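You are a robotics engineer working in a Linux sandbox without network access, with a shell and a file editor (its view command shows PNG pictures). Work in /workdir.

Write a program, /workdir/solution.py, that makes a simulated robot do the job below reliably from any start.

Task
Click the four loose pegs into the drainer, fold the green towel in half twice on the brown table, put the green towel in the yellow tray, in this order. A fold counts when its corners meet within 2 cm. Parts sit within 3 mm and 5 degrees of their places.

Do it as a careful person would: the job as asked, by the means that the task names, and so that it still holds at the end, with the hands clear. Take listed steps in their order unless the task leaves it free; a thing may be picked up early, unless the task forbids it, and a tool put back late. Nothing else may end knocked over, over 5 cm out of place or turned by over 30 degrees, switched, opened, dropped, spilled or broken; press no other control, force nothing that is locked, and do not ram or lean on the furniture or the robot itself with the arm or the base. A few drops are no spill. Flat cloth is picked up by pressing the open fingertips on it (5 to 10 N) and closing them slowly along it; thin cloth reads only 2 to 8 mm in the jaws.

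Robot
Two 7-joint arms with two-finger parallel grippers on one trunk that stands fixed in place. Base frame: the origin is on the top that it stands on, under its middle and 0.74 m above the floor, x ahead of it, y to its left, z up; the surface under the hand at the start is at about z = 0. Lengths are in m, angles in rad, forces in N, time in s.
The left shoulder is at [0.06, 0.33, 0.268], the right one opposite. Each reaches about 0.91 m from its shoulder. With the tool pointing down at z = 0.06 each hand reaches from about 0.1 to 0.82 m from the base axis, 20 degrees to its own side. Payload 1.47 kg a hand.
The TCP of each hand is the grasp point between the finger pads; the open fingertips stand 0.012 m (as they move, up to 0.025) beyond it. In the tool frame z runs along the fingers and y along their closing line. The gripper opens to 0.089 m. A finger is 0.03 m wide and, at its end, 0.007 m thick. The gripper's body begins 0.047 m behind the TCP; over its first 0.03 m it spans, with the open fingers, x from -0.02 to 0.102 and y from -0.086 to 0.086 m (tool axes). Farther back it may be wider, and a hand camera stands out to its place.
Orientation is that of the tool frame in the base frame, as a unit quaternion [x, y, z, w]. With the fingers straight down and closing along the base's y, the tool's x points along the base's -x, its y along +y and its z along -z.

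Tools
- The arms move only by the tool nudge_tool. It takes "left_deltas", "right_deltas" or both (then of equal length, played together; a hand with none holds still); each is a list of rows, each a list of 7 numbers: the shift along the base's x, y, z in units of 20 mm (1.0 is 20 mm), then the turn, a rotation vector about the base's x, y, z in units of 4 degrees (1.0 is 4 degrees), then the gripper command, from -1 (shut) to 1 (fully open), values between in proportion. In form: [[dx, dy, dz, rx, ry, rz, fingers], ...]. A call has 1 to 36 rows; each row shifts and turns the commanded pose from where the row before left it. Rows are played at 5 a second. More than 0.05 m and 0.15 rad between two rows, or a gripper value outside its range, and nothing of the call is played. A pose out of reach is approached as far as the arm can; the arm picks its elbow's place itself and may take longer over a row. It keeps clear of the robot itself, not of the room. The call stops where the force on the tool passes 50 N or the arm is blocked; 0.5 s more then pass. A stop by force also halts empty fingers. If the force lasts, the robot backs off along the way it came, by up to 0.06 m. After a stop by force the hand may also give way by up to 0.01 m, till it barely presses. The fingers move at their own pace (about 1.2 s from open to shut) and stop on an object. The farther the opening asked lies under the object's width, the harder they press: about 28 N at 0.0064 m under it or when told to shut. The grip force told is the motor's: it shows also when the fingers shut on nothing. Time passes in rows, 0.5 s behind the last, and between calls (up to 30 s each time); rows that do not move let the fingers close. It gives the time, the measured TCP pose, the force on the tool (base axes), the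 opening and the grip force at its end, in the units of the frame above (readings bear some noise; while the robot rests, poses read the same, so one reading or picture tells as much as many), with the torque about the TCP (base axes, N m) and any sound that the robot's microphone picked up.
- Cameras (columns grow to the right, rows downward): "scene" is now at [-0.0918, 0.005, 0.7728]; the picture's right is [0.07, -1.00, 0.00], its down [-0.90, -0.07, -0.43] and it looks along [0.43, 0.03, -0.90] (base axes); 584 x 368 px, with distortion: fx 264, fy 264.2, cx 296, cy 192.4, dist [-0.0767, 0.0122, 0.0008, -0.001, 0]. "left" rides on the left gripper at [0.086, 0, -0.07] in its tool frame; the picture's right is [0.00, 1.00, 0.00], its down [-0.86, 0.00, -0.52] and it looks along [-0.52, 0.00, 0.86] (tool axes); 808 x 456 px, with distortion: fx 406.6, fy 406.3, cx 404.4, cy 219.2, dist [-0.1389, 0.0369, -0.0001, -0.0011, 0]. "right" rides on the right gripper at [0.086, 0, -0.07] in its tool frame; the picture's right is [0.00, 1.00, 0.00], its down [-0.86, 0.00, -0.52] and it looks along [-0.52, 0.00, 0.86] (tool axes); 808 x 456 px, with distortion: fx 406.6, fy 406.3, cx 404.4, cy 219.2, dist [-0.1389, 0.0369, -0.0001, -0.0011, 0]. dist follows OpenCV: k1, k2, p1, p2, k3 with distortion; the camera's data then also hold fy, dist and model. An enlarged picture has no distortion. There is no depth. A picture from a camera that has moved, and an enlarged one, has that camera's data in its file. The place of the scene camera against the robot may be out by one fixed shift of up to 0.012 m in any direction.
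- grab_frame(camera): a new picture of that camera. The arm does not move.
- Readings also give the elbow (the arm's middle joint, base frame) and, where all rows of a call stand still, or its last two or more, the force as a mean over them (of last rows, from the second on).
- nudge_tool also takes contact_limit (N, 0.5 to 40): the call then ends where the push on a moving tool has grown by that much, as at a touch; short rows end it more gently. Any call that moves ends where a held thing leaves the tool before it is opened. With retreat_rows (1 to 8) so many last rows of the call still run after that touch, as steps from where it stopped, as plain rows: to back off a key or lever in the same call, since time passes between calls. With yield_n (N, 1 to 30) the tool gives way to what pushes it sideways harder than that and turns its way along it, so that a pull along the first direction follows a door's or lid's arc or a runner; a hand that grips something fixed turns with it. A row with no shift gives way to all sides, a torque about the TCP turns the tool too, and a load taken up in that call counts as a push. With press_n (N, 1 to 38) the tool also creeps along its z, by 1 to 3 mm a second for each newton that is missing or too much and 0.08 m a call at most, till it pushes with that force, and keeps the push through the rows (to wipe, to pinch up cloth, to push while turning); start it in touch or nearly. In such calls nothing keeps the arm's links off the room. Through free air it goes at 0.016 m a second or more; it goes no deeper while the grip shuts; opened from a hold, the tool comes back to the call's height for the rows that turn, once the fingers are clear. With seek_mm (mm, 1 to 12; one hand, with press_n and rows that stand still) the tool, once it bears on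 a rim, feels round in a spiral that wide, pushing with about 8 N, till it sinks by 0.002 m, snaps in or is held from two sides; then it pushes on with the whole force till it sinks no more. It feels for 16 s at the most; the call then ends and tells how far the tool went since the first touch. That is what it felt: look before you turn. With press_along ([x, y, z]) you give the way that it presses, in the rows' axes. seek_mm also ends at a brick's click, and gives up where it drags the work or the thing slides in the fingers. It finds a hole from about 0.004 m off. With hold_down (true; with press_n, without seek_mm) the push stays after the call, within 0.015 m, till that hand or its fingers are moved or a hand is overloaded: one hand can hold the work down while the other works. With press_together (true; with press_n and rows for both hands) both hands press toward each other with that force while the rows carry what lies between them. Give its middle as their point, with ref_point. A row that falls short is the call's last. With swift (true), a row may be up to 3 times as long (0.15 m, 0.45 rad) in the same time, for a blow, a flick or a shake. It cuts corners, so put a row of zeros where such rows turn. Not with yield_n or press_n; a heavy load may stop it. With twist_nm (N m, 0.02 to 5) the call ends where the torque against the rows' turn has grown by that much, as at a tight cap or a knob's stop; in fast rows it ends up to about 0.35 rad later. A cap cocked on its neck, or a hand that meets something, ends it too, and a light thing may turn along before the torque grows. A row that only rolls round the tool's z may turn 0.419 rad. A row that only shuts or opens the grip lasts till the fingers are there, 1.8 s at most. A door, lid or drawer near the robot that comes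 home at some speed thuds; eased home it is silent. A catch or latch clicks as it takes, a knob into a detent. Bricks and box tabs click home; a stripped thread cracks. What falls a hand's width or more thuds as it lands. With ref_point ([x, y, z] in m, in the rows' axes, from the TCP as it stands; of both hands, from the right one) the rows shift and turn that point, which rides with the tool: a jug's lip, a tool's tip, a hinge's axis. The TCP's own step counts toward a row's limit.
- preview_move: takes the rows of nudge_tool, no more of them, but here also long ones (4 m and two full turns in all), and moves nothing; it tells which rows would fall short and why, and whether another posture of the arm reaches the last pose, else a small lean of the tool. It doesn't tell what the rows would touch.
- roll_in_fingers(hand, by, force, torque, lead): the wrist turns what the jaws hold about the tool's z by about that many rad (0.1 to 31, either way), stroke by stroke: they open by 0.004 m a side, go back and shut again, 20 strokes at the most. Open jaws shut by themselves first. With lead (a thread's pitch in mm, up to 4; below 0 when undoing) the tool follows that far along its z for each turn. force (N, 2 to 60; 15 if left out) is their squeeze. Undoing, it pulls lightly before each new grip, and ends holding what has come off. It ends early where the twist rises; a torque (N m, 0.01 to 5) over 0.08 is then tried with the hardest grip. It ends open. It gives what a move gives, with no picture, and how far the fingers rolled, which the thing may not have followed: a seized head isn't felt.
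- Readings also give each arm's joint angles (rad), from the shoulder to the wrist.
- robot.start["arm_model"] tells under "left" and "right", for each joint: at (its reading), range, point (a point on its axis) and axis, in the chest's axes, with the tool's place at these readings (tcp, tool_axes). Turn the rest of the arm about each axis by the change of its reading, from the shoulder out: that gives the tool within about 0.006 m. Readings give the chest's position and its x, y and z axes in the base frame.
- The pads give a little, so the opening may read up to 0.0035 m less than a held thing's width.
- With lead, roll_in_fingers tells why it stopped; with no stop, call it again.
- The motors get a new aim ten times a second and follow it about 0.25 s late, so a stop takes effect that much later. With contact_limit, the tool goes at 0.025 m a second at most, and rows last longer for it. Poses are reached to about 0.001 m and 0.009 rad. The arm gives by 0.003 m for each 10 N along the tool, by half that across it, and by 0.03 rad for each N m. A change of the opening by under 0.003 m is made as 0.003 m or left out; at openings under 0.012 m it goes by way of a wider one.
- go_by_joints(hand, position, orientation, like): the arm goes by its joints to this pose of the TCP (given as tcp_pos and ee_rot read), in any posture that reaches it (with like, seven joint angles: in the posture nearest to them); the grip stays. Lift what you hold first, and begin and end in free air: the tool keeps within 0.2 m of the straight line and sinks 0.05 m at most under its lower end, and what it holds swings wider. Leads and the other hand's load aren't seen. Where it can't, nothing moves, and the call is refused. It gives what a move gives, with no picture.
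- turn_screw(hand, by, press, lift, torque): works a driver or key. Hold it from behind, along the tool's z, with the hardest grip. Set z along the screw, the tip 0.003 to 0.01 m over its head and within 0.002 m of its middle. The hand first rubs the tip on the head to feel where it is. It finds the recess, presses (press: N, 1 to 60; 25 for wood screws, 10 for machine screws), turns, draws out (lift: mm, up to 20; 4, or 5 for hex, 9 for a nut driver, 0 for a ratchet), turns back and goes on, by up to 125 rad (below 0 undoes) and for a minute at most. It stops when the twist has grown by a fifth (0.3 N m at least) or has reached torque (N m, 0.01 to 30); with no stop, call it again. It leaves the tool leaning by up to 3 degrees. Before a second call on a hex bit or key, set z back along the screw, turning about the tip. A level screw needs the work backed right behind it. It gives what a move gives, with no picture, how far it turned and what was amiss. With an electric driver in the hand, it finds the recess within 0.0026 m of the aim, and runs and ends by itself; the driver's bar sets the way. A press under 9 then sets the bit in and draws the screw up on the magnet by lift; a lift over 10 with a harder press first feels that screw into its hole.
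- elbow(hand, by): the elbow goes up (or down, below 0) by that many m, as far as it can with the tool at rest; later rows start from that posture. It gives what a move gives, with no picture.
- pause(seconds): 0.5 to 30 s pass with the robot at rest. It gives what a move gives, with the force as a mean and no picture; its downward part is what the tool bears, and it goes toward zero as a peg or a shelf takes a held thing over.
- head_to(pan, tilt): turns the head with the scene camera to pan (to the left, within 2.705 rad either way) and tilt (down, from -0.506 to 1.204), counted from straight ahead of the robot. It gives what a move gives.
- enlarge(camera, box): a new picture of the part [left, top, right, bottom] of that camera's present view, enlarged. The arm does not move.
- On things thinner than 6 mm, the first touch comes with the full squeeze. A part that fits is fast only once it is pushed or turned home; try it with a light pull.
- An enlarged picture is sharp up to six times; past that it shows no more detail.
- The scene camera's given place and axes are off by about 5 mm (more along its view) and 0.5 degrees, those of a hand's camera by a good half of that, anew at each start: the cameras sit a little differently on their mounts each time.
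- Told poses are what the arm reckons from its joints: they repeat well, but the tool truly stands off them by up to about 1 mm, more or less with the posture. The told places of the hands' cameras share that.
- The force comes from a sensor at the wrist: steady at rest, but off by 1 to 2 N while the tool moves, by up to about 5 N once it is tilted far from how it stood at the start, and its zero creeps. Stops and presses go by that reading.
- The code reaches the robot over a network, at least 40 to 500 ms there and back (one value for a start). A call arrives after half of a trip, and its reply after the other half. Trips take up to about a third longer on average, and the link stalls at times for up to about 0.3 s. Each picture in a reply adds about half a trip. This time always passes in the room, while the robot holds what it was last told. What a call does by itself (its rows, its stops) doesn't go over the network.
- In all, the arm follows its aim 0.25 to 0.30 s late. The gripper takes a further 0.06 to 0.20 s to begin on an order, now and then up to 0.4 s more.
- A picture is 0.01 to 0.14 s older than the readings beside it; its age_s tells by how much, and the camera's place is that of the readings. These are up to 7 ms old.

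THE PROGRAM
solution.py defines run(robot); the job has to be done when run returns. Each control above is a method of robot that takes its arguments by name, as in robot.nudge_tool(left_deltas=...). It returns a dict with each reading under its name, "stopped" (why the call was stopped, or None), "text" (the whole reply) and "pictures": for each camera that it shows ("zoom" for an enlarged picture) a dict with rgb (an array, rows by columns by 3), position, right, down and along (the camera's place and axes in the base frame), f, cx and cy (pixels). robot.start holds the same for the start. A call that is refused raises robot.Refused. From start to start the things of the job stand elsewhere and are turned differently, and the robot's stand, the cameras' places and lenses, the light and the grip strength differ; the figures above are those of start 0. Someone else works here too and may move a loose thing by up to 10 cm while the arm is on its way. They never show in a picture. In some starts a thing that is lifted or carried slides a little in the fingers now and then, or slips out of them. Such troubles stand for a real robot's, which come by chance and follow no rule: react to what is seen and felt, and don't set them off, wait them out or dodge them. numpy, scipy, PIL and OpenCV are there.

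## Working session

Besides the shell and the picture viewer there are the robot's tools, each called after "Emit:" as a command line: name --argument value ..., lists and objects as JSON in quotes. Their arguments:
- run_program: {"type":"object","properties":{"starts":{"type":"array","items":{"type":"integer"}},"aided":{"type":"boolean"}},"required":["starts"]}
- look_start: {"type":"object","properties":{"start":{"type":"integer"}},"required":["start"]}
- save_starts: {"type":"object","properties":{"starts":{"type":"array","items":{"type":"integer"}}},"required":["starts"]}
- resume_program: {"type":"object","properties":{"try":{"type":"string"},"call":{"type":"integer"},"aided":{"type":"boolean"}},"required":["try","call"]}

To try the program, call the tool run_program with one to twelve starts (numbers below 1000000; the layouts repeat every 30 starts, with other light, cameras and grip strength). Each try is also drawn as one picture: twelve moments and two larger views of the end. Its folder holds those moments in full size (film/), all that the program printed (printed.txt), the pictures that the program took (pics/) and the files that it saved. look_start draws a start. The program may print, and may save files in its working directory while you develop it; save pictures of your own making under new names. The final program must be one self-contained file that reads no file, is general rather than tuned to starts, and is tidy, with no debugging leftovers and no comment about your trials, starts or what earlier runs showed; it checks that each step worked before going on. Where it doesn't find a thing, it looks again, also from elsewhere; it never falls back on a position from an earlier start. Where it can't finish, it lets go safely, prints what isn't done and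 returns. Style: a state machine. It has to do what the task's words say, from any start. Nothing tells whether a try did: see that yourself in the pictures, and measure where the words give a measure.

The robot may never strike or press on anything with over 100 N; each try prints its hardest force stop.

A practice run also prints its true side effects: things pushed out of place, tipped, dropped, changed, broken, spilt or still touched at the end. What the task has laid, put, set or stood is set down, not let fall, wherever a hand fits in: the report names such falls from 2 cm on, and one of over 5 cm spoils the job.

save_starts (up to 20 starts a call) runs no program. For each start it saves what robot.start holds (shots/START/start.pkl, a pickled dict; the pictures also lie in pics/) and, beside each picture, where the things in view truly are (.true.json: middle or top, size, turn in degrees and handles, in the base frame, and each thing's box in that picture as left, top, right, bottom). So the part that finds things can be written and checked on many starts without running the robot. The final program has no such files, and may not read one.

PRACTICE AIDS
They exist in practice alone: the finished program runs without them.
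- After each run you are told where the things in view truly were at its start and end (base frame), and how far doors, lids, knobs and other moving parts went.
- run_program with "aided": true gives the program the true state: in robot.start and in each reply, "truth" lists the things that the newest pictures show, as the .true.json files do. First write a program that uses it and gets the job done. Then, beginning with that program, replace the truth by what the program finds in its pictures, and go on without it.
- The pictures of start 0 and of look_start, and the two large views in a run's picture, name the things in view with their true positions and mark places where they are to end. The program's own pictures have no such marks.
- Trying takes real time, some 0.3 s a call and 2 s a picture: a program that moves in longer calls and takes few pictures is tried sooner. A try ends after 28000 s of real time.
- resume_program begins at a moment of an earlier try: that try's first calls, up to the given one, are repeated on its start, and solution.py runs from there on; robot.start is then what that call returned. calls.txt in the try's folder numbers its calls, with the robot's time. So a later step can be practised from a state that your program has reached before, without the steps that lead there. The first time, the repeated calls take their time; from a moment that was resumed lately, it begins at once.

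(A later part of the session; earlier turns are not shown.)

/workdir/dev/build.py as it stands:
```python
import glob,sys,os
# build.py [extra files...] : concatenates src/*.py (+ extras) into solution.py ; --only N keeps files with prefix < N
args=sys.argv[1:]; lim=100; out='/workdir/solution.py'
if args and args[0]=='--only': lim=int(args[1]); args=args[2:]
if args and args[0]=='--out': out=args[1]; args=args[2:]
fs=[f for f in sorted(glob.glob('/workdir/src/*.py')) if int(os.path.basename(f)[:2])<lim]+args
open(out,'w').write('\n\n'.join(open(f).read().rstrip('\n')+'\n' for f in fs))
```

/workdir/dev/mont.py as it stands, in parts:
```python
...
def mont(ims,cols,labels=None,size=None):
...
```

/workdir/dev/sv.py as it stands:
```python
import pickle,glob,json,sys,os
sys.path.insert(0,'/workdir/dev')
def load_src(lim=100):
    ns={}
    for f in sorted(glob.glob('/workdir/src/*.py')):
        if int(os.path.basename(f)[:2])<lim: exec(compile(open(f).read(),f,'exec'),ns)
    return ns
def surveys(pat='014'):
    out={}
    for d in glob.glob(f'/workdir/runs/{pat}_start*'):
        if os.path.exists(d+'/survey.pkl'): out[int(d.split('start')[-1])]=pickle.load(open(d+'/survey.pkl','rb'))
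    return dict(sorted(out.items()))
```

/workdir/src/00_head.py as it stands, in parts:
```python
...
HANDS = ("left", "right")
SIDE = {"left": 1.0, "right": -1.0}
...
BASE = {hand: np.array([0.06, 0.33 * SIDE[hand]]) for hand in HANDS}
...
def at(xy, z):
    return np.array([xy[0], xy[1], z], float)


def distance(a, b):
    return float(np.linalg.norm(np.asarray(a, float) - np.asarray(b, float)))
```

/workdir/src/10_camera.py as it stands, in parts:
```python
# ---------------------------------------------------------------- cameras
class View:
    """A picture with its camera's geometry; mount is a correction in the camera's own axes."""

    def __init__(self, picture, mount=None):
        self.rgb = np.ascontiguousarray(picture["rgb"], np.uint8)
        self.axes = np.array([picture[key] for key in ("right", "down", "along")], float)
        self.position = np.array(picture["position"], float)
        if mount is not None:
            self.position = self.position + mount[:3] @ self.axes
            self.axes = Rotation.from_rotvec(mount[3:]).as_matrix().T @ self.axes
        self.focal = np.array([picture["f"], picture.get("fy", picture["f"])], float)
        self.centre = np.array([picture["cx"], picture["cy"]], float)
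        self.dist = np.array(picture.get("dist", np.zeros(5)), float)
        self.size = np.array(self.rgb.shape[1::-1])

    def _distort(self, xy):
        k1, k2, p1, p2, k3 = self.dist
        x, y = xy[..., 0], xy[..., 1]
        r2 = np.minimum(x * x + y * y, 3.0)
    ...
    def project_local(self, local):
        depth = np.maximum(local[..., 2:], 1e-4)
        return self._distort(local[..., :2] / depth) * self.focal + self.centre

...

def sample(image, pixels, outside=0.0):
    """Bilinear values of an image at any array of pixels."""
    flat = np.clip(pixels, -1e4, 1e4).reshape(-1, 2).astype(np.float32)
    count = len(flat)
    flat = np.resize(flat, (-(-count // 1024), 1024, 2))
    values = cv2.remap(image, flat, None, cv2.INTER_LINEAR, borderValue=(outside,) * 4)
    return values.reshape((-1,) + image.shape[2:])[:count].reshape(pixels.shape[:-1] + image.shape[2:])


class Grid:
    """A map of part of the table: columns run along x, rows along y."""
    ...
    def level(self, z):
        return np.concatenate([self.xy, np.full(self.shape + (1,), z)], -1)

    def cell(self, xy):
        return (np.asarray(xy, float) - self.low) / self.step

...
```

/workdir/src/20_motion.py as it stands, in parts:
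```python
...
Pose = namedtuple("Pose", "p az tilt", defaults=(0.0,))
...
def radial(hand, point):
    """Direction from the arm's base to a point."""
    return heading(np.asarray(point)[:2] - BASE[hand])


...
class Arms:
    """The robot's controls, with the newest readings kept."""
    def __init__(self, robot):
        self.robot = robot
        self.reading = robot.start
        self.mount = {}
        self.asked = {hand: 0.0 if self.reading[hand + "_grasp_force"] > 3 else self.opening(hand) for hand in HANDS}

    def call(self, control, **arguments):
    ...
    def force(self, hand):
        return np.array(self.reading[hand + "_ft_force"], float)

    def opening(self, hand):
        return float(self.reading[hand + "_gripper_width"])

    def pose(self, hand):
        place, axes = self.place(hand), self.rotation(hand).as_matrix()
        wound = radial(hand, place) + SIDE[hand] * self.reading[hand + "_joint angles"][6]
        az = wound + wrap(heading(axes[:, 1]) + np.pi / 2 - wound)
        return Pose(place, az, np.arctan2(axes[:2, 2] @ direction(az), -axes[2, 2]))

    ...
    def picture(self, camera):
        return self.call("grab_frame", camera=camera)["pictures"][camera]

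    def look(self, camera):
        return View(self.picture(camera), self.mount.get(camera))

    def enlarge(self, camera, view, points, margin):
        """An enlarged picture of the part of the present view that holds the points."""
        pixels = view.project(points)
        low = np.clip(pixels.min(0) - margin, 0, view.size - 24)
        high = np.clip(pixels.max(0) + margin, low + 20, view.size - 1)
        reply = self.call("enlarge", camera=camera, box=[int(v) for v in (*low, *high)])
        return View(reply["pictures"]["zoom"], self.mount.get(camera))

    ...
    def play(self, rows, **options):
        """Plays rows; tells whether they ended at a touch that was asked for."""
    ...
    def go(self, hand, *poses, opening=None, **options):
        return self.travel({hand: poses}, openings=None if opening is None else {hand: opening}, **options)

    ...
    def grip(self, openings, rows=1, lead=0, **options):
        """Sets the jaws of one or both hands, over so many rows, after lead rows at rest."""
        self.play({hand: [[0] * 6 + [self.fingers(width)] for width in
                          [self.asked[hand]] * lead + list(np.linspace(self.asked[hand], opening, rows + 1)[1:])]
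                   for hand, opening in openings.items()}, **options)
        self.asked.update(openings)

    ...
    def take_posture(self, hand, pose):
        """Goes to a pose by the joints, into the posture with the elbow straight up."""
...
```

```bash
cd /workdir
python - <<'E'
p='/workdir/src/10_camera.py'; s=open(p).read()
s=s.replace('''class View:
    """A picture with its camera's geometry; mount is a correction in the camera's own axes."""

    def __init__(self, picture, mount=None):
        self.rgb = np.ascontiguousarray(picture["rgb"], np.uint8)
        self.axes = np.array([picture[key] for key in ("right", "down", "along")], float)
        self.position = np.array(picture["position"], float)
        if mount is not None:
            self.position = self.position + mount[:3] @ self.axes
            self.axes = Rotation.from_rotvec(mount[3:]).as_matrix().T @ self.axes
''','''CAMERA_PLACE = np.array([0.086, 0.0, -0.07])
CAMERA_AXES = np.array([[0.0, 1.0, 0.0], [-0.8564, 0.0, -0.5163], [-0.5163, 0.0, 0.8564]])
MOUNT_SPREAD = np.array([0.0016, 0.0016, 0.004, 0.004, 0.004, 0.004])
# Edges of a fully open finger as its camera sees them (tool axes), with the number of points taken on each.
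FINGER_EDGES = (((0.015, 0.0521, -0.002), (0.015, 0.0521, 0.0087), 8),
                ((0.015, 0.0511, 0.0107), (0.015, 0.0481, 0.0107), 4),
                ((0.011, 0.0445, 0.0105), (-0.011, 0.0445, 0.0105), 10),
                ((-0.0145, 0.0445, 0.0065), (-0.0145, 0.0445, -0.016), 10))


class View:
    """A picture with its camera's geometry; shift and turn (base axes) correct the told place and axes."""

    def __init__(self, picture, shift=0.0, turn=np.eye(3)):
        self.rgb = np.ascontiguousarray(picture["rgb"], np.uint8)
        self.shift, self.turn = shift, turn
        self.axes = np.array([picture[key] for key in ("right", "down", "along")], float) @ turn.T
        self.position = np.array(picture["position"], float) + shift
''')
s=s.replace('''def sample(image, pixels''','''def hand_view(picture, tcp, mount):
    """A hand camera's picture, tied to the TCP's reading; mount corrects the camera in its own axes."""
    told = View(picture)
    place = tcp + (CAMERA_AXES @ CAMERA_PLACE + mount[:3]) @ told.axes
    return View(picture, place - told.position, Rotation.from_rotvec(mount[3:] @ told.axes).as_matrix())


def find_mount(view):
    """How a hand's camera truly sits, from the outline of its open fingers; None if that is not clear."""
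    starts, ways, sides = (np.array(part) for part in zip(*[
        ((np.add(a, share * np.subtract(b, a))) * (1, side, 1), np.subtract(b, a) * (1, side, 1), side)
        for side in (-1, 1) for a, b, count in FINGER_EDGES for share in np.linspace(0, 1, count)]))

    def project(points, scaled):
        mount = scaled * MOUNT_SPREAD
        local = (points - CAMERA_PLACE) @ CAMERA_AXES.T - mount[:3]
        return view.project_local(local @ Rotation.from_rotvec(mount[3:]).as_matrix())

    pixels = project(starts, np.zeros(6))
    tangents = project(starts + 0.01 * ways, np.zeros(6)) - pixels
    normals = tangents[:, ::-1] * (-1, 1) * (sides / np.linalg.norm(tangents, axis=1))[:, None]
    grey = cv2.GaussianBlur(view.rgb.mean(2).astype(np.float32), (0, 0), 1.0)

    def rise(image, places):
        return sample(image, places + normals) - sample(image, places - normals)

    shifts = np.array(list(itertools.product(range(-30, 31), repeat=2)))[:, None]
    votes = np.clip(rise(np.log(grey + 25), pixels + shifts), -0.1, 0.15)
    for side in (-1, 1):
        pixels[sides == side] += shifts[votes[:, sides == side].sum(1).argmax(), 0]
    steps = np.arange(-3, 3.01, 0.1)[:, None]
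    rises = rise(grey, pixels + steps[..., None] * normals)
    weights = np.maximum(rises - 0.5 * rises.max(0), 0) + 1e-9
    pixels += np.average(steps + 0 * weights, 0, weights)[:, None] * normals
    clear = rises.max(0) > 3
    fit = optimize.least_squares(lambda m: np.r_[((project(starts, m) - pixels) * normals).sum(1)[clear] / 0.6, m],
                                 np.zeros(6), loss="soft_l1")
    good = np.sum(np.abs(fit.fun[:-6]) < 1.5) > 0.8 * len(clear) and np.abs(fit.x).max() < 4.5
    return fit.x * MOUNT_SPREAD if good else None


def sample(image, pixels''')
open(p,'w').write(s)
p='/workdir/src/20_motion.py'; s=open(p).read()
s=s.replace("self.mount = {}","self.mount = {hand: np.zeros(6) for hand in HANDS}")
s=s.replace('''        return View(self.picture(camera), self.mount.get(camera))
''','''        picture = self.picture(camera)
        return hand_view(picture, self.place(camera), self.mount[camera]) if camera in HANDS else View(picture)
''')
s=s.replace('''View(reply["pictures"]["zoom"], self.mount.get(camera))''','''View(reply["pictures"]["zoom"], view.shift, view.turn)''')
open(p,'w').write(s)
E
cd dev && cat >> sv.py <<'E'
def views(ns,sv):
    import numpy as np
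    V={}
    for h in ns['HANDS']:
        m=ns['find_mount'](ns['View'](sv[h+'_open']))
        if m is None: print('no mount',h); m=np.zeros(6)
        for k in ('_open','_shut'): V[h+k]=ns['hand_view'](sv[h+k],np.array(sv['reading'][h+'_tcp_pos']),m)
    V['scene']=ns['View'](sv['scene']); return V
def truth(s,extra=()):
    out=[]
    for f in glob.glob(f'/workdir/shots/{s}/pics/*.true.json'):
        d=json.load(open(f)); out+=d if isinstance(d,list) else d.get('things',[])
    out+=list(extra); u={}
    for t in out: u[t['name']+str(t.get('centre'))]=t
    return list(u.values())
def get(T,name,key='centre'): return [t for t in T if t['name']==name and key in t]
E
python - <<'E'
from sv import *; from mont import *
ns=load_src(); globals().update(ns)
np.set_printoptions(precision=1,suppress=True,linewidth=150)
S=surveys(); ims=[]
for s in S:
    V=views(ns,S[s]); T=truth(s,S[s]['truth']); d=get(T,'glassware drainer')[0]; c=np.array(d['centre'][:2])
    g=Grid(c-[.1,.08],c+[.1,.08],.0005)
    h='left' if c[1]>0 else 'right'
    best=max([V[h+'_open'],V[h+'_shut']],key=lambda v:v.sample(v.rgb,g.level(.03)).mean())
    im=best.sample(best.rgb,g.level(.03))[:,:,::-1].copy()
    for a in (-.055,0,.055):
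        for b in (-.03,.03): cv2.drawMarker(im,tuple(int(round(x)) for x in g.cell(c+[a,b])),(0,0,255),0,9)
    ims.append(im)
cv2.imwrite('/workdir/view/a.png',mont(ims,4,list(S)))
E
```

```text
no mount left
no mount right
no mount left
no mount right
no mount leftTraceback (most recent call last):
  File "<stdin>", line 6, in <module>
IndexError: list index out of range
```

View /workdir/view/a.png

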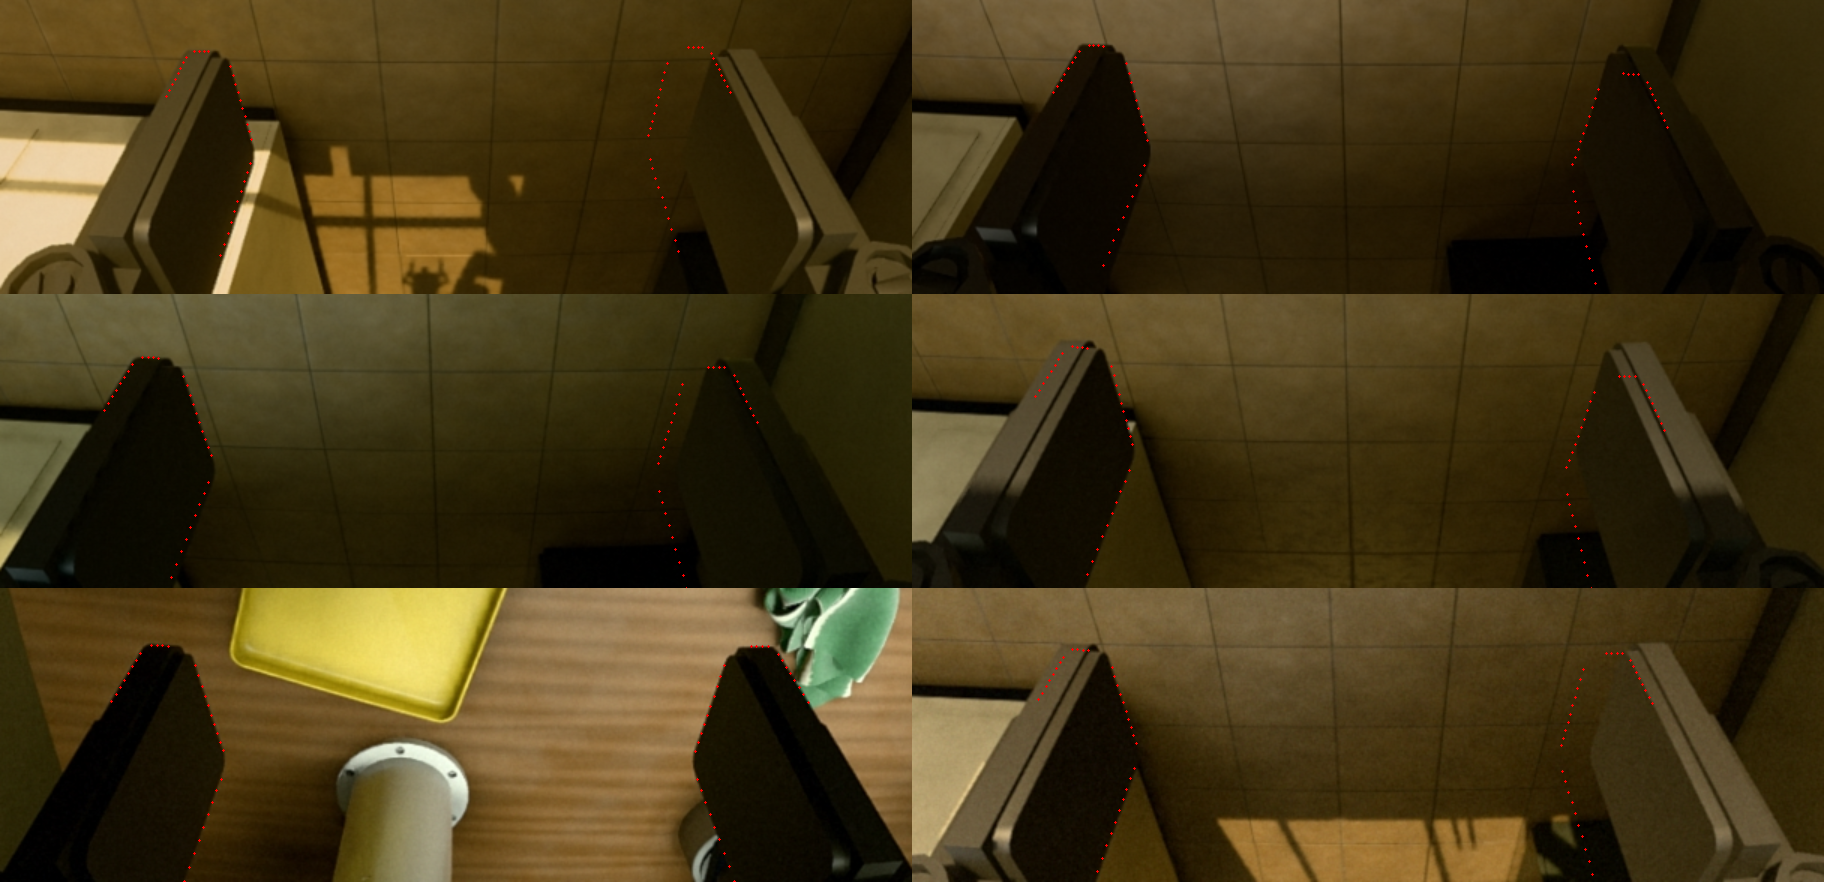

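```bash
cd /workdir && python - <<'E'
p='/workdir/src/10_camera.py'; s=open(p).read()
a=s.index("    steps = np.arange(-3, 3.01, 0.1)[:, None]"); b=s.index("    good = np.sum")
s=s[:a]+'''    steps = np.arange(-4, 4.01, 0.1)[:, None] * np.ones(len(pixels))
    for _ in range(3):
        rises = rise(grey, pixels + steps[..., None] * normals)
        edges = pixels + np.average(steps, 0, np.maximum(rises - 0.5 * rises.max(0), 1e-9))[:, None] * normals
        clear = rises.max(0) > 3
        fit = optimize.least_squares(lambda m: np.r_[((project(starts, m) - edges) * normals).sum(1)[clear] / 0.6, m],
                                     np.zeros(6), loss="soft_l1")
        pixels = project(starts, fit.x)
'''+s[b:]
open(p,'w').write(s)
E
cd dev; python - <<'E'
from sv import *; from mont import *
ns=load_src(); globals().update(ns)
np.set_printoptions(precision=1,suppress=True,linewidth=150)
S=surveys(); ims=[]; lab=[]
for s in S:
    V=views(ns,S[s]); T=truth(s,S[s]['truth']); d=get(T,'glassware drainer')
    if not d: print(s,'no truth'); continue
    c=np.array(d[0]['centre'][:2])
    g=Grid(c-[.1,.08],c+[.1,.08],.0005)
    h='left' if c[1]>0 else 'right'
    best=max([V[h+'_open'],V[h+'_shut']],key=lambda v:v.sample(v.rgb,g.level(.03)).mean())
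    im=best.sample(best.rgb,g.level(.03))[:,:,::-1].copy()
    for a in (-.055,0,.055):
        for b in (-.03,.03): cv2.drawMarker(im,tuple(int(round(x)) for x in g.cell(c+[a,b])),(0,0,255),0,9)
    ims.append(im); lab.append(s)
cv2.imwrite('/workdir/view/a.png',mont(ims,4,lab))
E
```

```text
no mount left
no mount left
no mount right
no mount left
10 no truth
no mount left
no mount left
27 no truth
```

View /workdir/view/a.png

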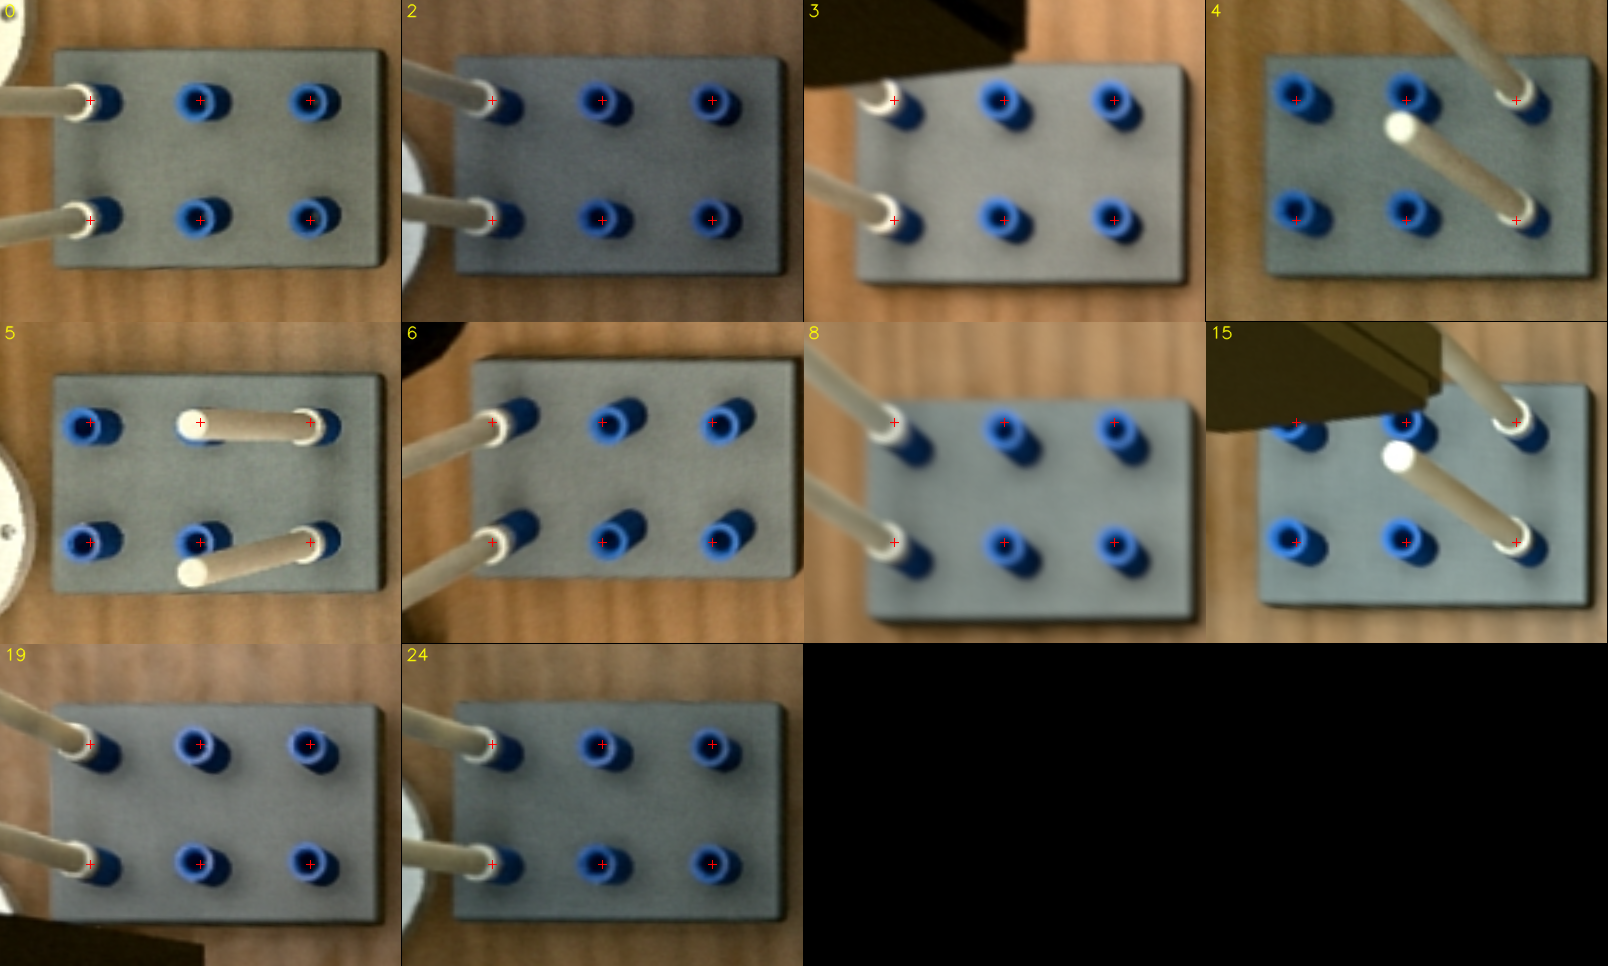

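```bash
cd /workdir/dev; python - <<'E'
from sv import *; from mont import *
src=open('/workdir/src/10_camera.py').read().replace("    return fit.x * MOUNT_SPREAD if good else None","    return fit,clear,good,edges,pixels")
ns=load_src(10); exec(src,ns); globals().update(ns)
np.set_printoptions(precision=1,suppress=True,linewidth=250)
S=surveys(); ims=[]
for s in S:
  for h in HANDS:
    v=View(S[s][h+'_open']); fit,clear,good,e,p=find_mount(v)
    if not good:
        print(s,h,fit.x,clear.sum(),np.sum(abs(fit.fun[:-6])<1.5)); print(fit.fun[:-6]*.6)
        im=cv2.resize(v.rgb[260:,100:708,::-1],None,fx=1.5,fy=1.5)
        for a in e: cv2.circle(im,tuple(int(x) for x in (a-[100,260]+.5)*1.5),1,(0,0,255),-1)
        ims.append(im)
cv2.imwrite('/workdir/view/a.png',mont(ims,2))
E
```

```text
3 left [ 0.7  0.2  1.  -0.2  0.1  0.9] 45 44
[-0.1 -0.1 -0.1 -0.  -0.1  0.   0.1  0.1  0.1  0.2  0.3  0.2 -0.8 -0.1 -0.2 -0.3 -0.3 -0.2 -0.3 -0.2 -0.2  0.1  0.1  0.   0.  -0.3 -0.2 -0.2 -0.2 -0.  -0.1 -0.   0.   0.1  0.1  0.   0.  -0.  -0.1 -0.7  0.  -0.1  0.2 -0.2 -3.8]
4 left [-1.2 -0.8  0.4 -0.1 -0.4 -0.1] 58 50
[-0.2 -0.2 -0.2 -0.2 -0.2 -0.2 -0.1 -0.1 -0.  -0.   0.1  3.8 -0.2 -0.2 -0.1 -0.2 -0.3  0.3 -2.7 -2.1 -1.4 -2.6  0.9  0.3  0.1  0.1  0.2 -0.2 -0.1 -0.3 -0.4 -0.4 -0.4 -0.  -0.2 -0.2  0.4  0.4  0.1  0.2  0.  -0.1 -0.1 -0.3  0.2 -3.7  0.1 -0.3 -0.2
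 -0.2 -0.  -0.   0.  -0.1 -0.1 -0.2 -0.  -3.3]
6 right [ 1.2  0.5  0.1 -0.5 -0.6 -0.4] 49 48
[-0.3 -0.3 -0.3 -0.3 -0.4 -0.3 -0.4 -0.3  0.3  0.4  0.3  0.3  0.  -0.3 -0.3 -0.3 -0.2 -0.3  0.2 -0.2 -0.3 -0.4 -0.1 -0.2 -0.3 -0.2 -0.2 -0.1 -0.1  0.4 -0.1 -0.  -0.  -0.  -0.1  0.   0.  -0.  -0.1 -0.  -0.   0.6 -0.5  0.1 -0.9  0.2 -0.  -0.1 -0.1]
8 left [ 1.7  0.6 -2.1 -0.7 -0.7 -1. ] 50 48
[-0.1 -0.  -0.1 -0.2 -0.  -0.2 -0.2 -0.1  0.2  0.1  0.2  0.2 -0.1 -0.4 -0.2 -0.2 -0.1 -0.  -0.   0.   0.   0.1  0.1 -0.1  0.   0.1  0.   0.   0.   0.   0.   0.  -0.   0.  -0.   0.  -0.  -0.  -0.  -0.1  0.6  0.4  0.5  0.3  0.3  0.1  0.3 -0.7 -1.8
 -1.6]
15 left [ 0.8  0.3  1.5 -0.5  0.4  0.1] 62 49
[-0.4 -0.4 -0.3 -0.3 -0.3 -0.3 -0.1 -0.2  1.   1.   1.   1.  -2.4 -3.4 -2.9 -2.  -1.  -0.3  0.2  0.3  0.2  0.7  0.4  0.  -0.2 -0.1 -0.1 -0.  -0.1 -0.1 -0.2 -0.6 -0.6 -0.4 -0.4 -0.1 -0.1 -0.2 -0.5  0.4  0.4  0.3 -0.3 -3.7 -0.  -0.3 -0.2 -0.2  0.8
 -1.5 -0.  -0.1  0.1 -0.  -0.  -0.1 -0.1  0.1 -0.  -0.1 -1.7 -3.6]
19 left [-1.3  0.8  1.2 -0.6 -0.3 -0.2] 51 51
[-0.3 -0.3 -0.3 -0.2 -0.2 -0.1 -0.2 -0.   0.6  0.5  0.5  0.5 -0.3 -0.3 -0.2 -0.4 -0.3 -0.2 -0.1 -0.2 -0.4  0.  -0.5 -0.5 -0.5 -0.5 -0.5 -0.4 -0.5 -0.5  0.3  0.4  0.4  0.3 -0.4 -0.4 -0.3 -0.2 -0.2 -0.2 -0.1 -0.1 -0.  -0.1 -0.1 -0.4 -0.4 -0.5 -0.2
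 -0.2 -0.1]
```

```bash
cd /workdir && sed -i 's/> 0.8 \* len(clear) and/> 0.62 * len(clear) and/' src/10_camera.py && cat > dev/t_pegs.py <<'E'
import pickle
def run(robot):
    A=Arms(robot); out=[]; T={}
    log=open('log.txt','w')
    def P(*a): print(*a,file=log,flush=True)
    def note(r):
        for x in r.get('truth',[]):
            if 'centre' in x: T[x['name']+str(x['centre'])]=x
    def look(h,tag):
        v=A.look(h); note(A.reading); out.append((tag,h,A.reading['pictures'][h],A.place(h),A.mount[h],A.reading.get('truth'),A.pose(h)._asdict())); return v
    note(robot.start)
    for h in sorted(HANDS,key=lambda h:-abs(A.place(h)[1])):
        p=np.array([0.42,0.28*SIDE[h],0.38]); A.take_posture(h,Pose(p,0.0,np.radians(12)))
    for h in HANDS:
        m=find_mount(look(h,'survey'))
        if m is not None: A.mount[h]=m
    pegs=[np.array(t['centre'][:2]) for t in T.values() if t['name']=='drainer peg']
    h='left' if pegs[0][1]>0 else 'right'
    d=[t for t in T.values() if t['name']=='glassware drainer'][0]; c=np.array(d['centre'][:2]); flip=-1 if d['yaw']<0 else 1
    socks=[c+[a*flip,b] for a in (0,.055) for b in (-.03,.03)]
    tilt=np.radians(-15) if min(distance(p,BASE[h]) for p in pegs+socks)<.2 else 0.
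    P(h,pegs,socks,tilt)
    try:
      for k,(p,s) in enumerate(zip(pegs,socks)):
        W=lambda q,z:Pose(at(q,z),radial(h,q),tilt)
        A.go(h,W(p,.26),opening=.089); look(h,'high')
        A.go(h,W(p,.165),opening=.03); look(h,'hover')
        t=A.go(h,W(p,.112),step=.02); A.grip({h:0.}); P('grip',A.opening(h),A.force(h),A.place(h)-at(p,.112))
        look(h,'gripped')
        A.go(h,W(p,.15),step=.015); P('lift',A.opening(h),A.force(h))
        A.go(h,W(p,.26),W(s,.26)); look(h,'carry')
        A.go(h,W(s,.15),step=.03); v=look(h,'over'); f0=A.force(h)
        t=A.go(h,W(s,.118),contact_limit=5); P('touch',t,A.place(h)-at(s,0),A.force(h)-f0,A.reading['text'][-200:])
        A.play({h:[[0]*6+[-1]]*8},press_n=[10,16,22,28][k],press_along=[0,0,-1]); P('press',A.place(h)-at(s,0),A.force(h)-f0,{k:v for k,v in A.reading.items() if not k.startswith(('left','right','chest','head','pic','tru','text'))})
        look(h,'in')
        A.grip({h:.03}); A.go(h,W(s,.26)); look(h,'after')
    except Setback as e: P('SETBACK',e)
    pickle.dump(out,open('views.pkl','wb'))
E
python dev/build.py dev/t_pegs.py
```

```text
(no output)
```

Emit:
run_program --starts '[0,5,19]' --aided true

```text
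start 0: the program crashed; ended at 8 s after 3 calls; force stops 0; side effects: none; picture: runs/015_start0/film.png
truly, at the start (base frame, m): drainer peg middle [0.432, -0.254, 0.061], turned 55.0 degrees; drainer peg middle [0.391, -0.226, 0.061], turned 55.0 degrees; drainer peg middle [0.461, -0.213, 0.061], turned 55.0 degrees; drainer peg middle [0.42, -0.185, 0.061], turned 55.0 degrees; green towel middle [0.278, -0.026, 0.02], its own corners [[0.373, -0.005, 0.001], [0.283, 0.02, 0.001], [0.146, -0.044, 0.001], [0.229, -0.017, 0.025]], 19% lying open; brown table top [0.165, 0.03, 0.0], turned -90.0 degrees; yellow tray top [0.305, 0.338, 0.004], turned -108.0 degrees; peg block middle [0.426, -0.22, 0.01], turned 55.0 degrees; glassware drainer middle [0.225, -0.255, 0.064], turned 90.0 degrees; yellow tray middle [0.305, 0.338, 0.011], turned 72.0 degrees
truly, at the end (base frame, m): drainer peg middle [0.432, -0.254, 0.061], turned 55.0 degrees; drainer peg middle [0.391, -0.226, 0.061], turned 55.0 degrees; drainer peg middle [0.461, -0.213, 0.061], turned 55.0 degrees; drainer peg middle [0.42, -0.185, 0.061], turned 55.0 degrees; green towel middle [0.278, -0.026, 0.02], its own corners [[0.373, -0.005, 0.001], [0.283, 0.02, 0.001], [0.146, -0.044, 0.001], [0.229, -0.017, 0.025]], 19% lying open; brown table top [0.165, 0.03, 0.0], turned -90.0 degrees; yellow tray top [0.305, 0.338, 0.004], turned -108.0 degrees; peg block middle [0.426, -0.22, 0.01], turned 55.0 degrees; yellow tray middle [0.305, 0.338, 0.011], turned 72.0 degrees; glassware drainer middle [0.225, -0.255, 0.064], turned 90.0 degrees
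Traceback (most recent call last):
  File "solution.py", line 352, in run
    m=find_mount(look(h,'survey'))
                 ~~~~^^^^^^^^^^^^
  File "solution.py", line 347, in look
    v=A.look(h); note(A.reading); out.append((tag,h,A.reading['pictures'][h],A.place(h),A.mount[h],A.reading.get('truth'),A.pose(h)._asdict())); return v
                                                    ~~~~~~~~~~~~~~~~~~~~~^^^
KeyError: 'left'

start 5: the program crashed; ended at 8 s after 3 calls; force stops 0; side effects: none; picture: runs/015_start5/film.png
truly, at the start (base frame, m): drainer peg middle [0.024, 0.204, 0.061], turned -99.0 degrees; drainer peg middle [0.073, 0.196, 0.061], turned -99.0 degrees; drainer peg middle [0.015, 0.155, 0.061], turned -99.0 degrees; drainer peg middle [0.065, 0.147, 0.061], turned -99.0 degrees; green towel middle [0.206, 0.015, 0.023], its own corners [[0.101, 0.026, 0.001], [0.182, -0.026, 0.001], [0.337, 0.004, 0.001], [0.233, -0.034, 0.02]], 20% lying open; brown table top [0.285, 0.02, 0.0], turned 90.0 degrees; yellow tray top [0.292, -0.316, 0.004], turned 80.0 degrees; glassware drainer middle [0.225, 0.305, 0.064], turned -90.0 degrees
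truly, at the end (base frame, m): drainer peg middle [0.024, 0.204, 0.061], turned -99.0 degrees; drainer peg middle [0.073, 0.196, 0.061], turned -99.0 degrees; drainer peg middle [0.015, 0.155, 0.061], turned -99.0 degrees; drainer peg middle [0.065, 0.147, 0.061], turned -99.0 degrees; green towel middle [0.206, 0.015, 0.023], its own corners [[0.101, 0.026, 0.001], [0.182, -0.026, 0.001], [0.337, 0.004, 0.001], [0.233, -0.034, 0.02]], 20% lying open; brown table top [0.285, 0.02, 0.0], turned 90.0 degrees; yellow tray top [0.292, -0.316, 0.004], turned 80.0 degrees; yellow tray middle [0.292, -0.316, 0.011], turned -100.0 degrees; glassware drainer middle [0.225, 0.305, 0.064], turned -90.0 degrees
Traceback (most recent call last):
  File "solution.py", line 352, in run
    m=find_mount(look(h,'survey'))
                 ~~~~^^^^^^^^^^^^
  File "solution.py", line 347, in look
    v=A.look(h); note(A.reading); out.append((tag,h,A.reading['pictures'][h],A.place(h),A.mount[h],A.reading.get('truth'),A.pose(h)._asdict())); return v
                                                    ~~~~~~~~~~~~~~~~~~~~~^^^
KeyError: 'left'

start 19: the program crashed; ended at 8 s after 3 calls; force stops 0; side effects: none; picture: runs/015_start19/film.png
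truly, at the start (base frame, m): drainer peg middle [0.442, -0.469, 0.061], turned 74.0 degrees; drainer peg middle [0.394, -0.456, 0.061], turned 74.0 degrees; drainer peg middle [0.455, -0.421, 0.061], turned 74.0 degrees; drainer peg middle [0.407, -0.407, 0.061], turned 74.0 degrees; green towel middle [0.248, -0.207, 0.022], its own corners [[0.343, -0.173, 0.001], [0.254, -0.157, 0.001], [0.129, -0.213, 0.001], [0.191, -0.189, 0.025]], 18% lying open; brown table top [0.165, -0.12, 0.0], turned -90.0 degrees; yellow tray top [0.226, 0.123, 0.004], turned -80.0 degrees; peg block middle [0.424, -0.438, 0.01], turned 74.0 degrees; glassware drainer middle [0.225, -0.405, 0.064], turned 90.0 degrees; yellow tray middle [0.226, 0.123, 0.011], turned 100.0 degrees
truly, at the end (base frame, m): drainer peg middle [0.442, -0.469, 0.061], turned 74.0 degrees; drainer peg middle [0.394, -0.456, 0.061], turned 74.0 degrees; drainer peg middle [0.455, -0.421, 0.061], turned 74.0 degrees; drainer peg middle [0.407, -0.407, 0.061], turned 74.0 degrees; green towel middle [0.248, -0.207, 0.022], its own corners [[0.343, -0.173, 0.001], [0.254, -0.157, 0.001], [0.129, -0.213, 0.001], [0.191, -0.189, 0.025]], 18% lying open; brown table top [0.165, -0.12, 0.0], turned -90.0 degrees; yellow tray top [0.226, 0.123, 0.004], turned -80.0 degrees; peg block middle [0.424, -0.438, 0.01], turned 74.0 degrees; glassware drainer middle [0.225, -0.405, 0.064], turned 90.0 degrees
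Traceback (most recent call last):
  File "solution.py", line 352, in run
    m=find_mount(look(h,'survey'))
                 ~~~~^^^^^^^^^^^^
  File "solution.py", line 347, in look
    v=A.look(h); note(A.reading); out.append((tag,h,A.reading['pictures'][h],A.place(h),A.mount[h],A.reading.get('truth'),A.pose(h)._asdict())); return v
                                                    ~~~~~~~~~~~~~~~~~~~~~^^^
KeyError: 'left'
```

```bash
cd /workdir && python - <<'E'
p='dev/t_pegs.py'; s=open(p).read()
s=s.replace("v=A.look(h); note(A.reading); out.append((tag,h,A.reading['pictures'][h],A.place(h),A.mount[h],A.reading.get('truth'),A.pose(h)._asdict())); return v",
"""p0=A.place(h); r=A.call('grab_frame',camera=h); note(r); A.call('pause',seconds=.5); v=hand_view(r['pictures'][h],A.place(h),A.mount[h])
        P(tag,'settle',np.round(1000*(A.place(h)-p0),1),'bias',np.round(1000*hand_view(r['pictures'][h],A.place(h),np.zeros(6)).shift,1))
        out.append((tag,h,r['pictures'][h],A.place(h),A.mount[h],r.get('truth'),A.pose(h)._asdict())); return v""")
s=s.replace("m=find_mount(look(h,'survey'))","m=find_mount(look(h,'survey'))")
open(p,'w').write(s)
E
python dev/build.py dev/t_pegs.py
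```

```text
(no output)
```

Emit:
run_program --starts '[0,5]' --aided true

```text
start 0: the program ran to its end; ended at 133 s after 104 calls; force stops 0; side effects: none; picture: runs/016_start0/film.png
truly, at the start (base frame, m): drainer peg middle [0.432, -0.254, 0.061], turned 55.0 degrees; drainer peg middle [0.391, -0.226, 0.061], turned 55.0 degrees; drainer peg middle [0.461, -0.213, 0.061], turned 55.0 degrees; drainer peg middle [0.42, -0.185, 0.061], turned 55.0 degrees; green towel middle [0.278, -0.026, 0.02], its own corners [[0.373, -0.005, 0.001], [0.283, 0.02, 0.001], [0.146, -0.044, 0.001], [0.229, -0.017, 0.025]], 19% lying open; brown table top [0.165, 0.03, 0.0], turned -90.0 degrees; yellow tray top [0.305, 0.338, 0.004], turned -108.0 degrees; peg block middle [0.426, -0.22, 0.01], turned 55.0 degrees; glassware drainer middle [0.225, -0.255, 0.064], turned 90.0 degrees; yellow tray middle [0.305, 0.338, 0.011], turned 72.0 degrees
truly, at the end (base frame, m): drainer peg middle [0.226, -0.284, 0.078], turned 59.0 degrees; drainer peg middle [0.226, -0.225, 0.073], turned 74.0 degrees; drainer peg middle [0.283, -0.284, 0.073], turned 53.0 degrees; drainer peg middle [0.282, -0.225, 0.073], turned 70.0 degrees; green towel middle [0.278, -0.026, 0.02], its own corners [[0.373, -0.005, 0.001], [0.283, 0.02, 0.001], [0.146, -0.044, 0.001], [0.229, -0.017, 0.025]], 19% lying open; brown table top [0.165, 0.03, 0.0], turned -90.0 degrees; yellow tray top [0.305, 0.338, 0.004], turned -108.0 degrees; glassware drainer middle [0.225, -0.255, 0.064], turned 90.0 degrees; peg block middle [0.426, -0.219, 0.01], turned 55.0 degrees; yellow tray middle [0.305, 0.338, 0.011], turned 72.0 degrees

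start 5: the program ran to its end; ended at 152 s after 106 calls; force stops 0; side effects: none; picture: runs/016_start5/film.png
truly, at the start (base frame, m): drainer peg middle [0.024, 0.204, 0.061], turned -99.0 degrees; drainer peg middle [0.073, 0.196, 0.061], turned -99.0 degrees; drainer peg middle [0.015, 0.155, 0.061], turned -99.0 degrees; drainer peg middle [0.065, 0.147, 0.061], turned -99.0 degrees; green towel middle [0.206, 0.015, 0.023], its own corners [[0.101, 0.026, 0.001], [0.182, -0.026, 0.001], [0.337, 0.004, 0.001], [0.233, -0.034, 0.02]], 20% lying open; brown table top [0.285, 0.02, 0.0], turned 90.0 degrees; yellow tray top [0.292, -0.316, 0.004], turned 80.0 degrees; glassware drainer middle [0.225, 0.305, 0.064], turned -90.0 degrees
truly, at the end (base frame, m): drainer peg middle [0.226, 0.275, 0.078], turned -11.0 degrees; drainer peg middle [0.226, 0.334, 0.073], turned -13.0 degrees; drainer peg middle [0.168, 0.276, 0.077], turned -18.0 degrees; drainer peg middle [0.171, 0.335, 0.073], turned -9.0 degrees; green towel middle [0.206, 0.015, 0.023], its own corners [[0.101, 0.026, 0.001], [0.182, -0.026, 0.001], [0.337, 0.004, 0.001], [0.233, -0.034, 0.02]], 20% lying open; brown table top [0.285, 0.02, 0.0], turned 90.0 degrees; yellow tray top [0.292, -0.316, 0.004], turned 80.0 degrees; glassware drainer middle [0.225, 0.305, 0.064], turned -90.0 degrees; peg block middle [0.044, 0.175, 0.01], turned -99.0 degrees; yellow tray middle [0.292, -0.316, 0.011], turned -100.0 degrees
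```

```bash
cd /workdir && for s in 0 5; do grep -E "^(grip|lift|touch|press|SETB|left|right)" runs/016_start$s/log.txt | cut -c1-230 | sed 's/  */ /g'; grep -E "^(hover|over)" runs/016_start$s/log.txt | sed 's/  */ /g'| head -6; done; cd dev; python - <<'E'
from sv import *; from mont import *
ims=[];lab=[]
for s in (0,5):
    o=pickle.load(open(f'/workdir/runs/016_start{s}/views.pkl','rb'))
    for k in (2,3,5,6,7,8) if s==0 else (2,3,5,20,21,29):
        ims.append(o[k][2]['rgb'][:,:,::-1].copy()); lab.append(f'{s} {o[k][0]}')
cv2.imwrite('/workdir/view/a.png',mont(ims,3,lab,(646,365)))
E
```

```text
right [array([ 0.432, -0.254]), array([ 0.391, -0.226]), array([ 0.461, -0.213]), array([ 0.42 , -0.185])] [array([ 0.225, -0.285]), array([ 0.225, -0.225]), array([ 0.28 , -0.285]), array([ 0.28 , -0.225])] -0.2617993877991494
grip 0.0115 [ 0.3 -0.1 0.1] [ 1.e-04 -1.e-04 3.e-04]
gripped settle [-0.1 0. 0. ] bias [-0. 0.8 0.1]
lift 0.0115 [-0.5 0.1 -0.1]
touch True [-0.0007 0.0004 0.1327] [-0.4 -0.1 -2.3] , 1.0]]
press [0.0015 0.0002 0.1287] [-1.2 0.7 9.2] {'stopped': None, 't': 35.0}
grip 0.0115 [ 0.3 -0.2 0.5] [-0.0004 -0.0007 -0.0005]
gripped settle [0. 0. 0.] bias [ 0.3 0.8 -0.1]
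lift 0.0115 [-0.1 -0.1 0.1]
touch True [-0.0002 0.0005 0.1337] [ 0.4 -0.9 1. ] , 1.0]]
press [0.0016 0.0009 0.1234] [0.7 0.6 8. ] {'stopped': None, 't': 64.6, 'heard': 'snap'}
grip 0.0115 [0.2 0.4 0.2] [ 0. -0.0001 -0.0009]
gripped settle [0.1 0.1 0.1] bias [ 0.2 1. -0. ]
lift 0.0115 [ 0.3 0.4 -0.1]
touch True [-0.0003 0.0002 0.1316] [-0.9 -0.1 -2.1] , 1.0]]
press [0.0051 0.0012 0.123 ] [-2.9 0.1 22.2] {'stopped': None, 't': 96.0, 'heard': 'snap'}
grip 0.0119 [ 0. 0. -0.2] [-0.0003 0.0003 -0.0005]
gripped settle [0. 0. 0.] bias [ 0. 0.7 -0.3]
lift 0.0119 [0.2 0.1 0. ]
touch True [-1.000e-04 -4.000e-04 1.323e-01] [ 0.4 -1.2 -2.1] , 1.0]]
press [0.0051 0.002 0.1204] [-1.7 -1.8 26.3] {'stopped': None, 't': 127.7, 'heard': 'snap'}
SETBACK the right hand fell short of its aim
hover settle [0. 0. 0.1] bias [ 0.5 1.1 -0.2]
over settle [ 0. -0.1 0.2] bias [0.1 0.9 0. ]
hover settle [-0.2 0. 0.2] bias [0.2 1.2 0.1]
over settle [0.1 0.1 0.1] bias [ 0.3 0.8 -0.2]
hover settle [ 0. -0.1 0.1] bias [ 0.1 0.8 -0.3]
over settle [-0.4 -0.1 0.7] bias [0.1 0.7 0.2]
left [array([0.024, 0.204]), array([0.073, 0.196]), array([0.015, 0.155]), array([0.065, 0.147])] [array([0.225, 0.275]), array([0.225, 0.335]), array([0.17 , 0.275]), array([0.17 , 0.335])] -0.2617993877991494
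grip 0.0119 [0.1 0.1 0. ] [-0.0002 0. -0.0005]
gripped settle [0. 0. 0.] bias [ 0.7 -1.2 0.8]
lift 0.0119 [-0.1 0. 0. ]
touch True [-0.0002 -0.0003 0.132 ] [-0.4 0.2 -2.3] 0, 1.0]]
press [ 0.003 -0.0012 0.1283] [-0.3 0. 9.2] {'stopped': None, 't': 39.1}
grip 0.0116 [ 0. -0.1 0.1] [ 0.0002 -0.0002 -0.0001]
gripped settle [0. 0. 0.] bias [ 0.8 -1.3 1. ]
lift 0.0116 [-0.3 -0.1 -0.1]
touch True [-6.00000000e-04 5.55111512e-17 1.32100000e-01] [-0.6 -0.8 -2.6] 0, 1.0]]
press [ 3.000e-03 -1.000e-04 1.239e-01] [-1.6 -0.6 15.5] {'stopped': None, 't': 73.6, 'heard': 'snap'}
grip 0.0119 [-0.2 -0.1 0.1] [ 0.0002 0.0008 -0.0005]
gripped settle [0. 0. 0.] bias [ 0.5 -1. 1. ]
lift 0.0119 [0.1 0.3 0.2]
touch True [ 0.0003 -0.0002 0.1332] [-0.4 0.1 0.9] 0, 1.0]]
press [ 0.0047 -0.0025 0.1243] [ 0.3 -1.3 18.4] {'stopped': None, 't': 109.3}
grip 0.0116 [-0.1 -0.3 0.2] [ 0.0002 -0.0005 0. ]
gripped settle [0. 0. 0.] bias [ 0.9 -0.9 1.1]
lift 0.0116 [-0.2 -0.1 0. ]
touch True [-0.0003 -0.0005 0.1324] [ 0.1 -0.1 -2.5] 0, 1.0]]
press [0.0035 0.0005 0.1184] [-1.1 -1.2 20.1] {'stopped': None, 't': 144.1, 'heard': 'snap'}
hover settle [-0.2 -0.1 0.1] bias [ 0.8 -0.8 0.8]
over settle [-0.2 0.1 0.4] bias [ 0.4 -1. 1.6]
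hover settle [ 0. -0.1 -0.3] bias [ 0.7 -0.9 1.2]
over settle [-0.1 0. -0.2] bias [ 0.8 -1.2 1.1]
hover settle [0. 0. 0.] bias [ 0.9 -1.1 1.1]
over settle [-0.1 0.1 0.2] bias [ 0.6 -1.2 1.2]
```

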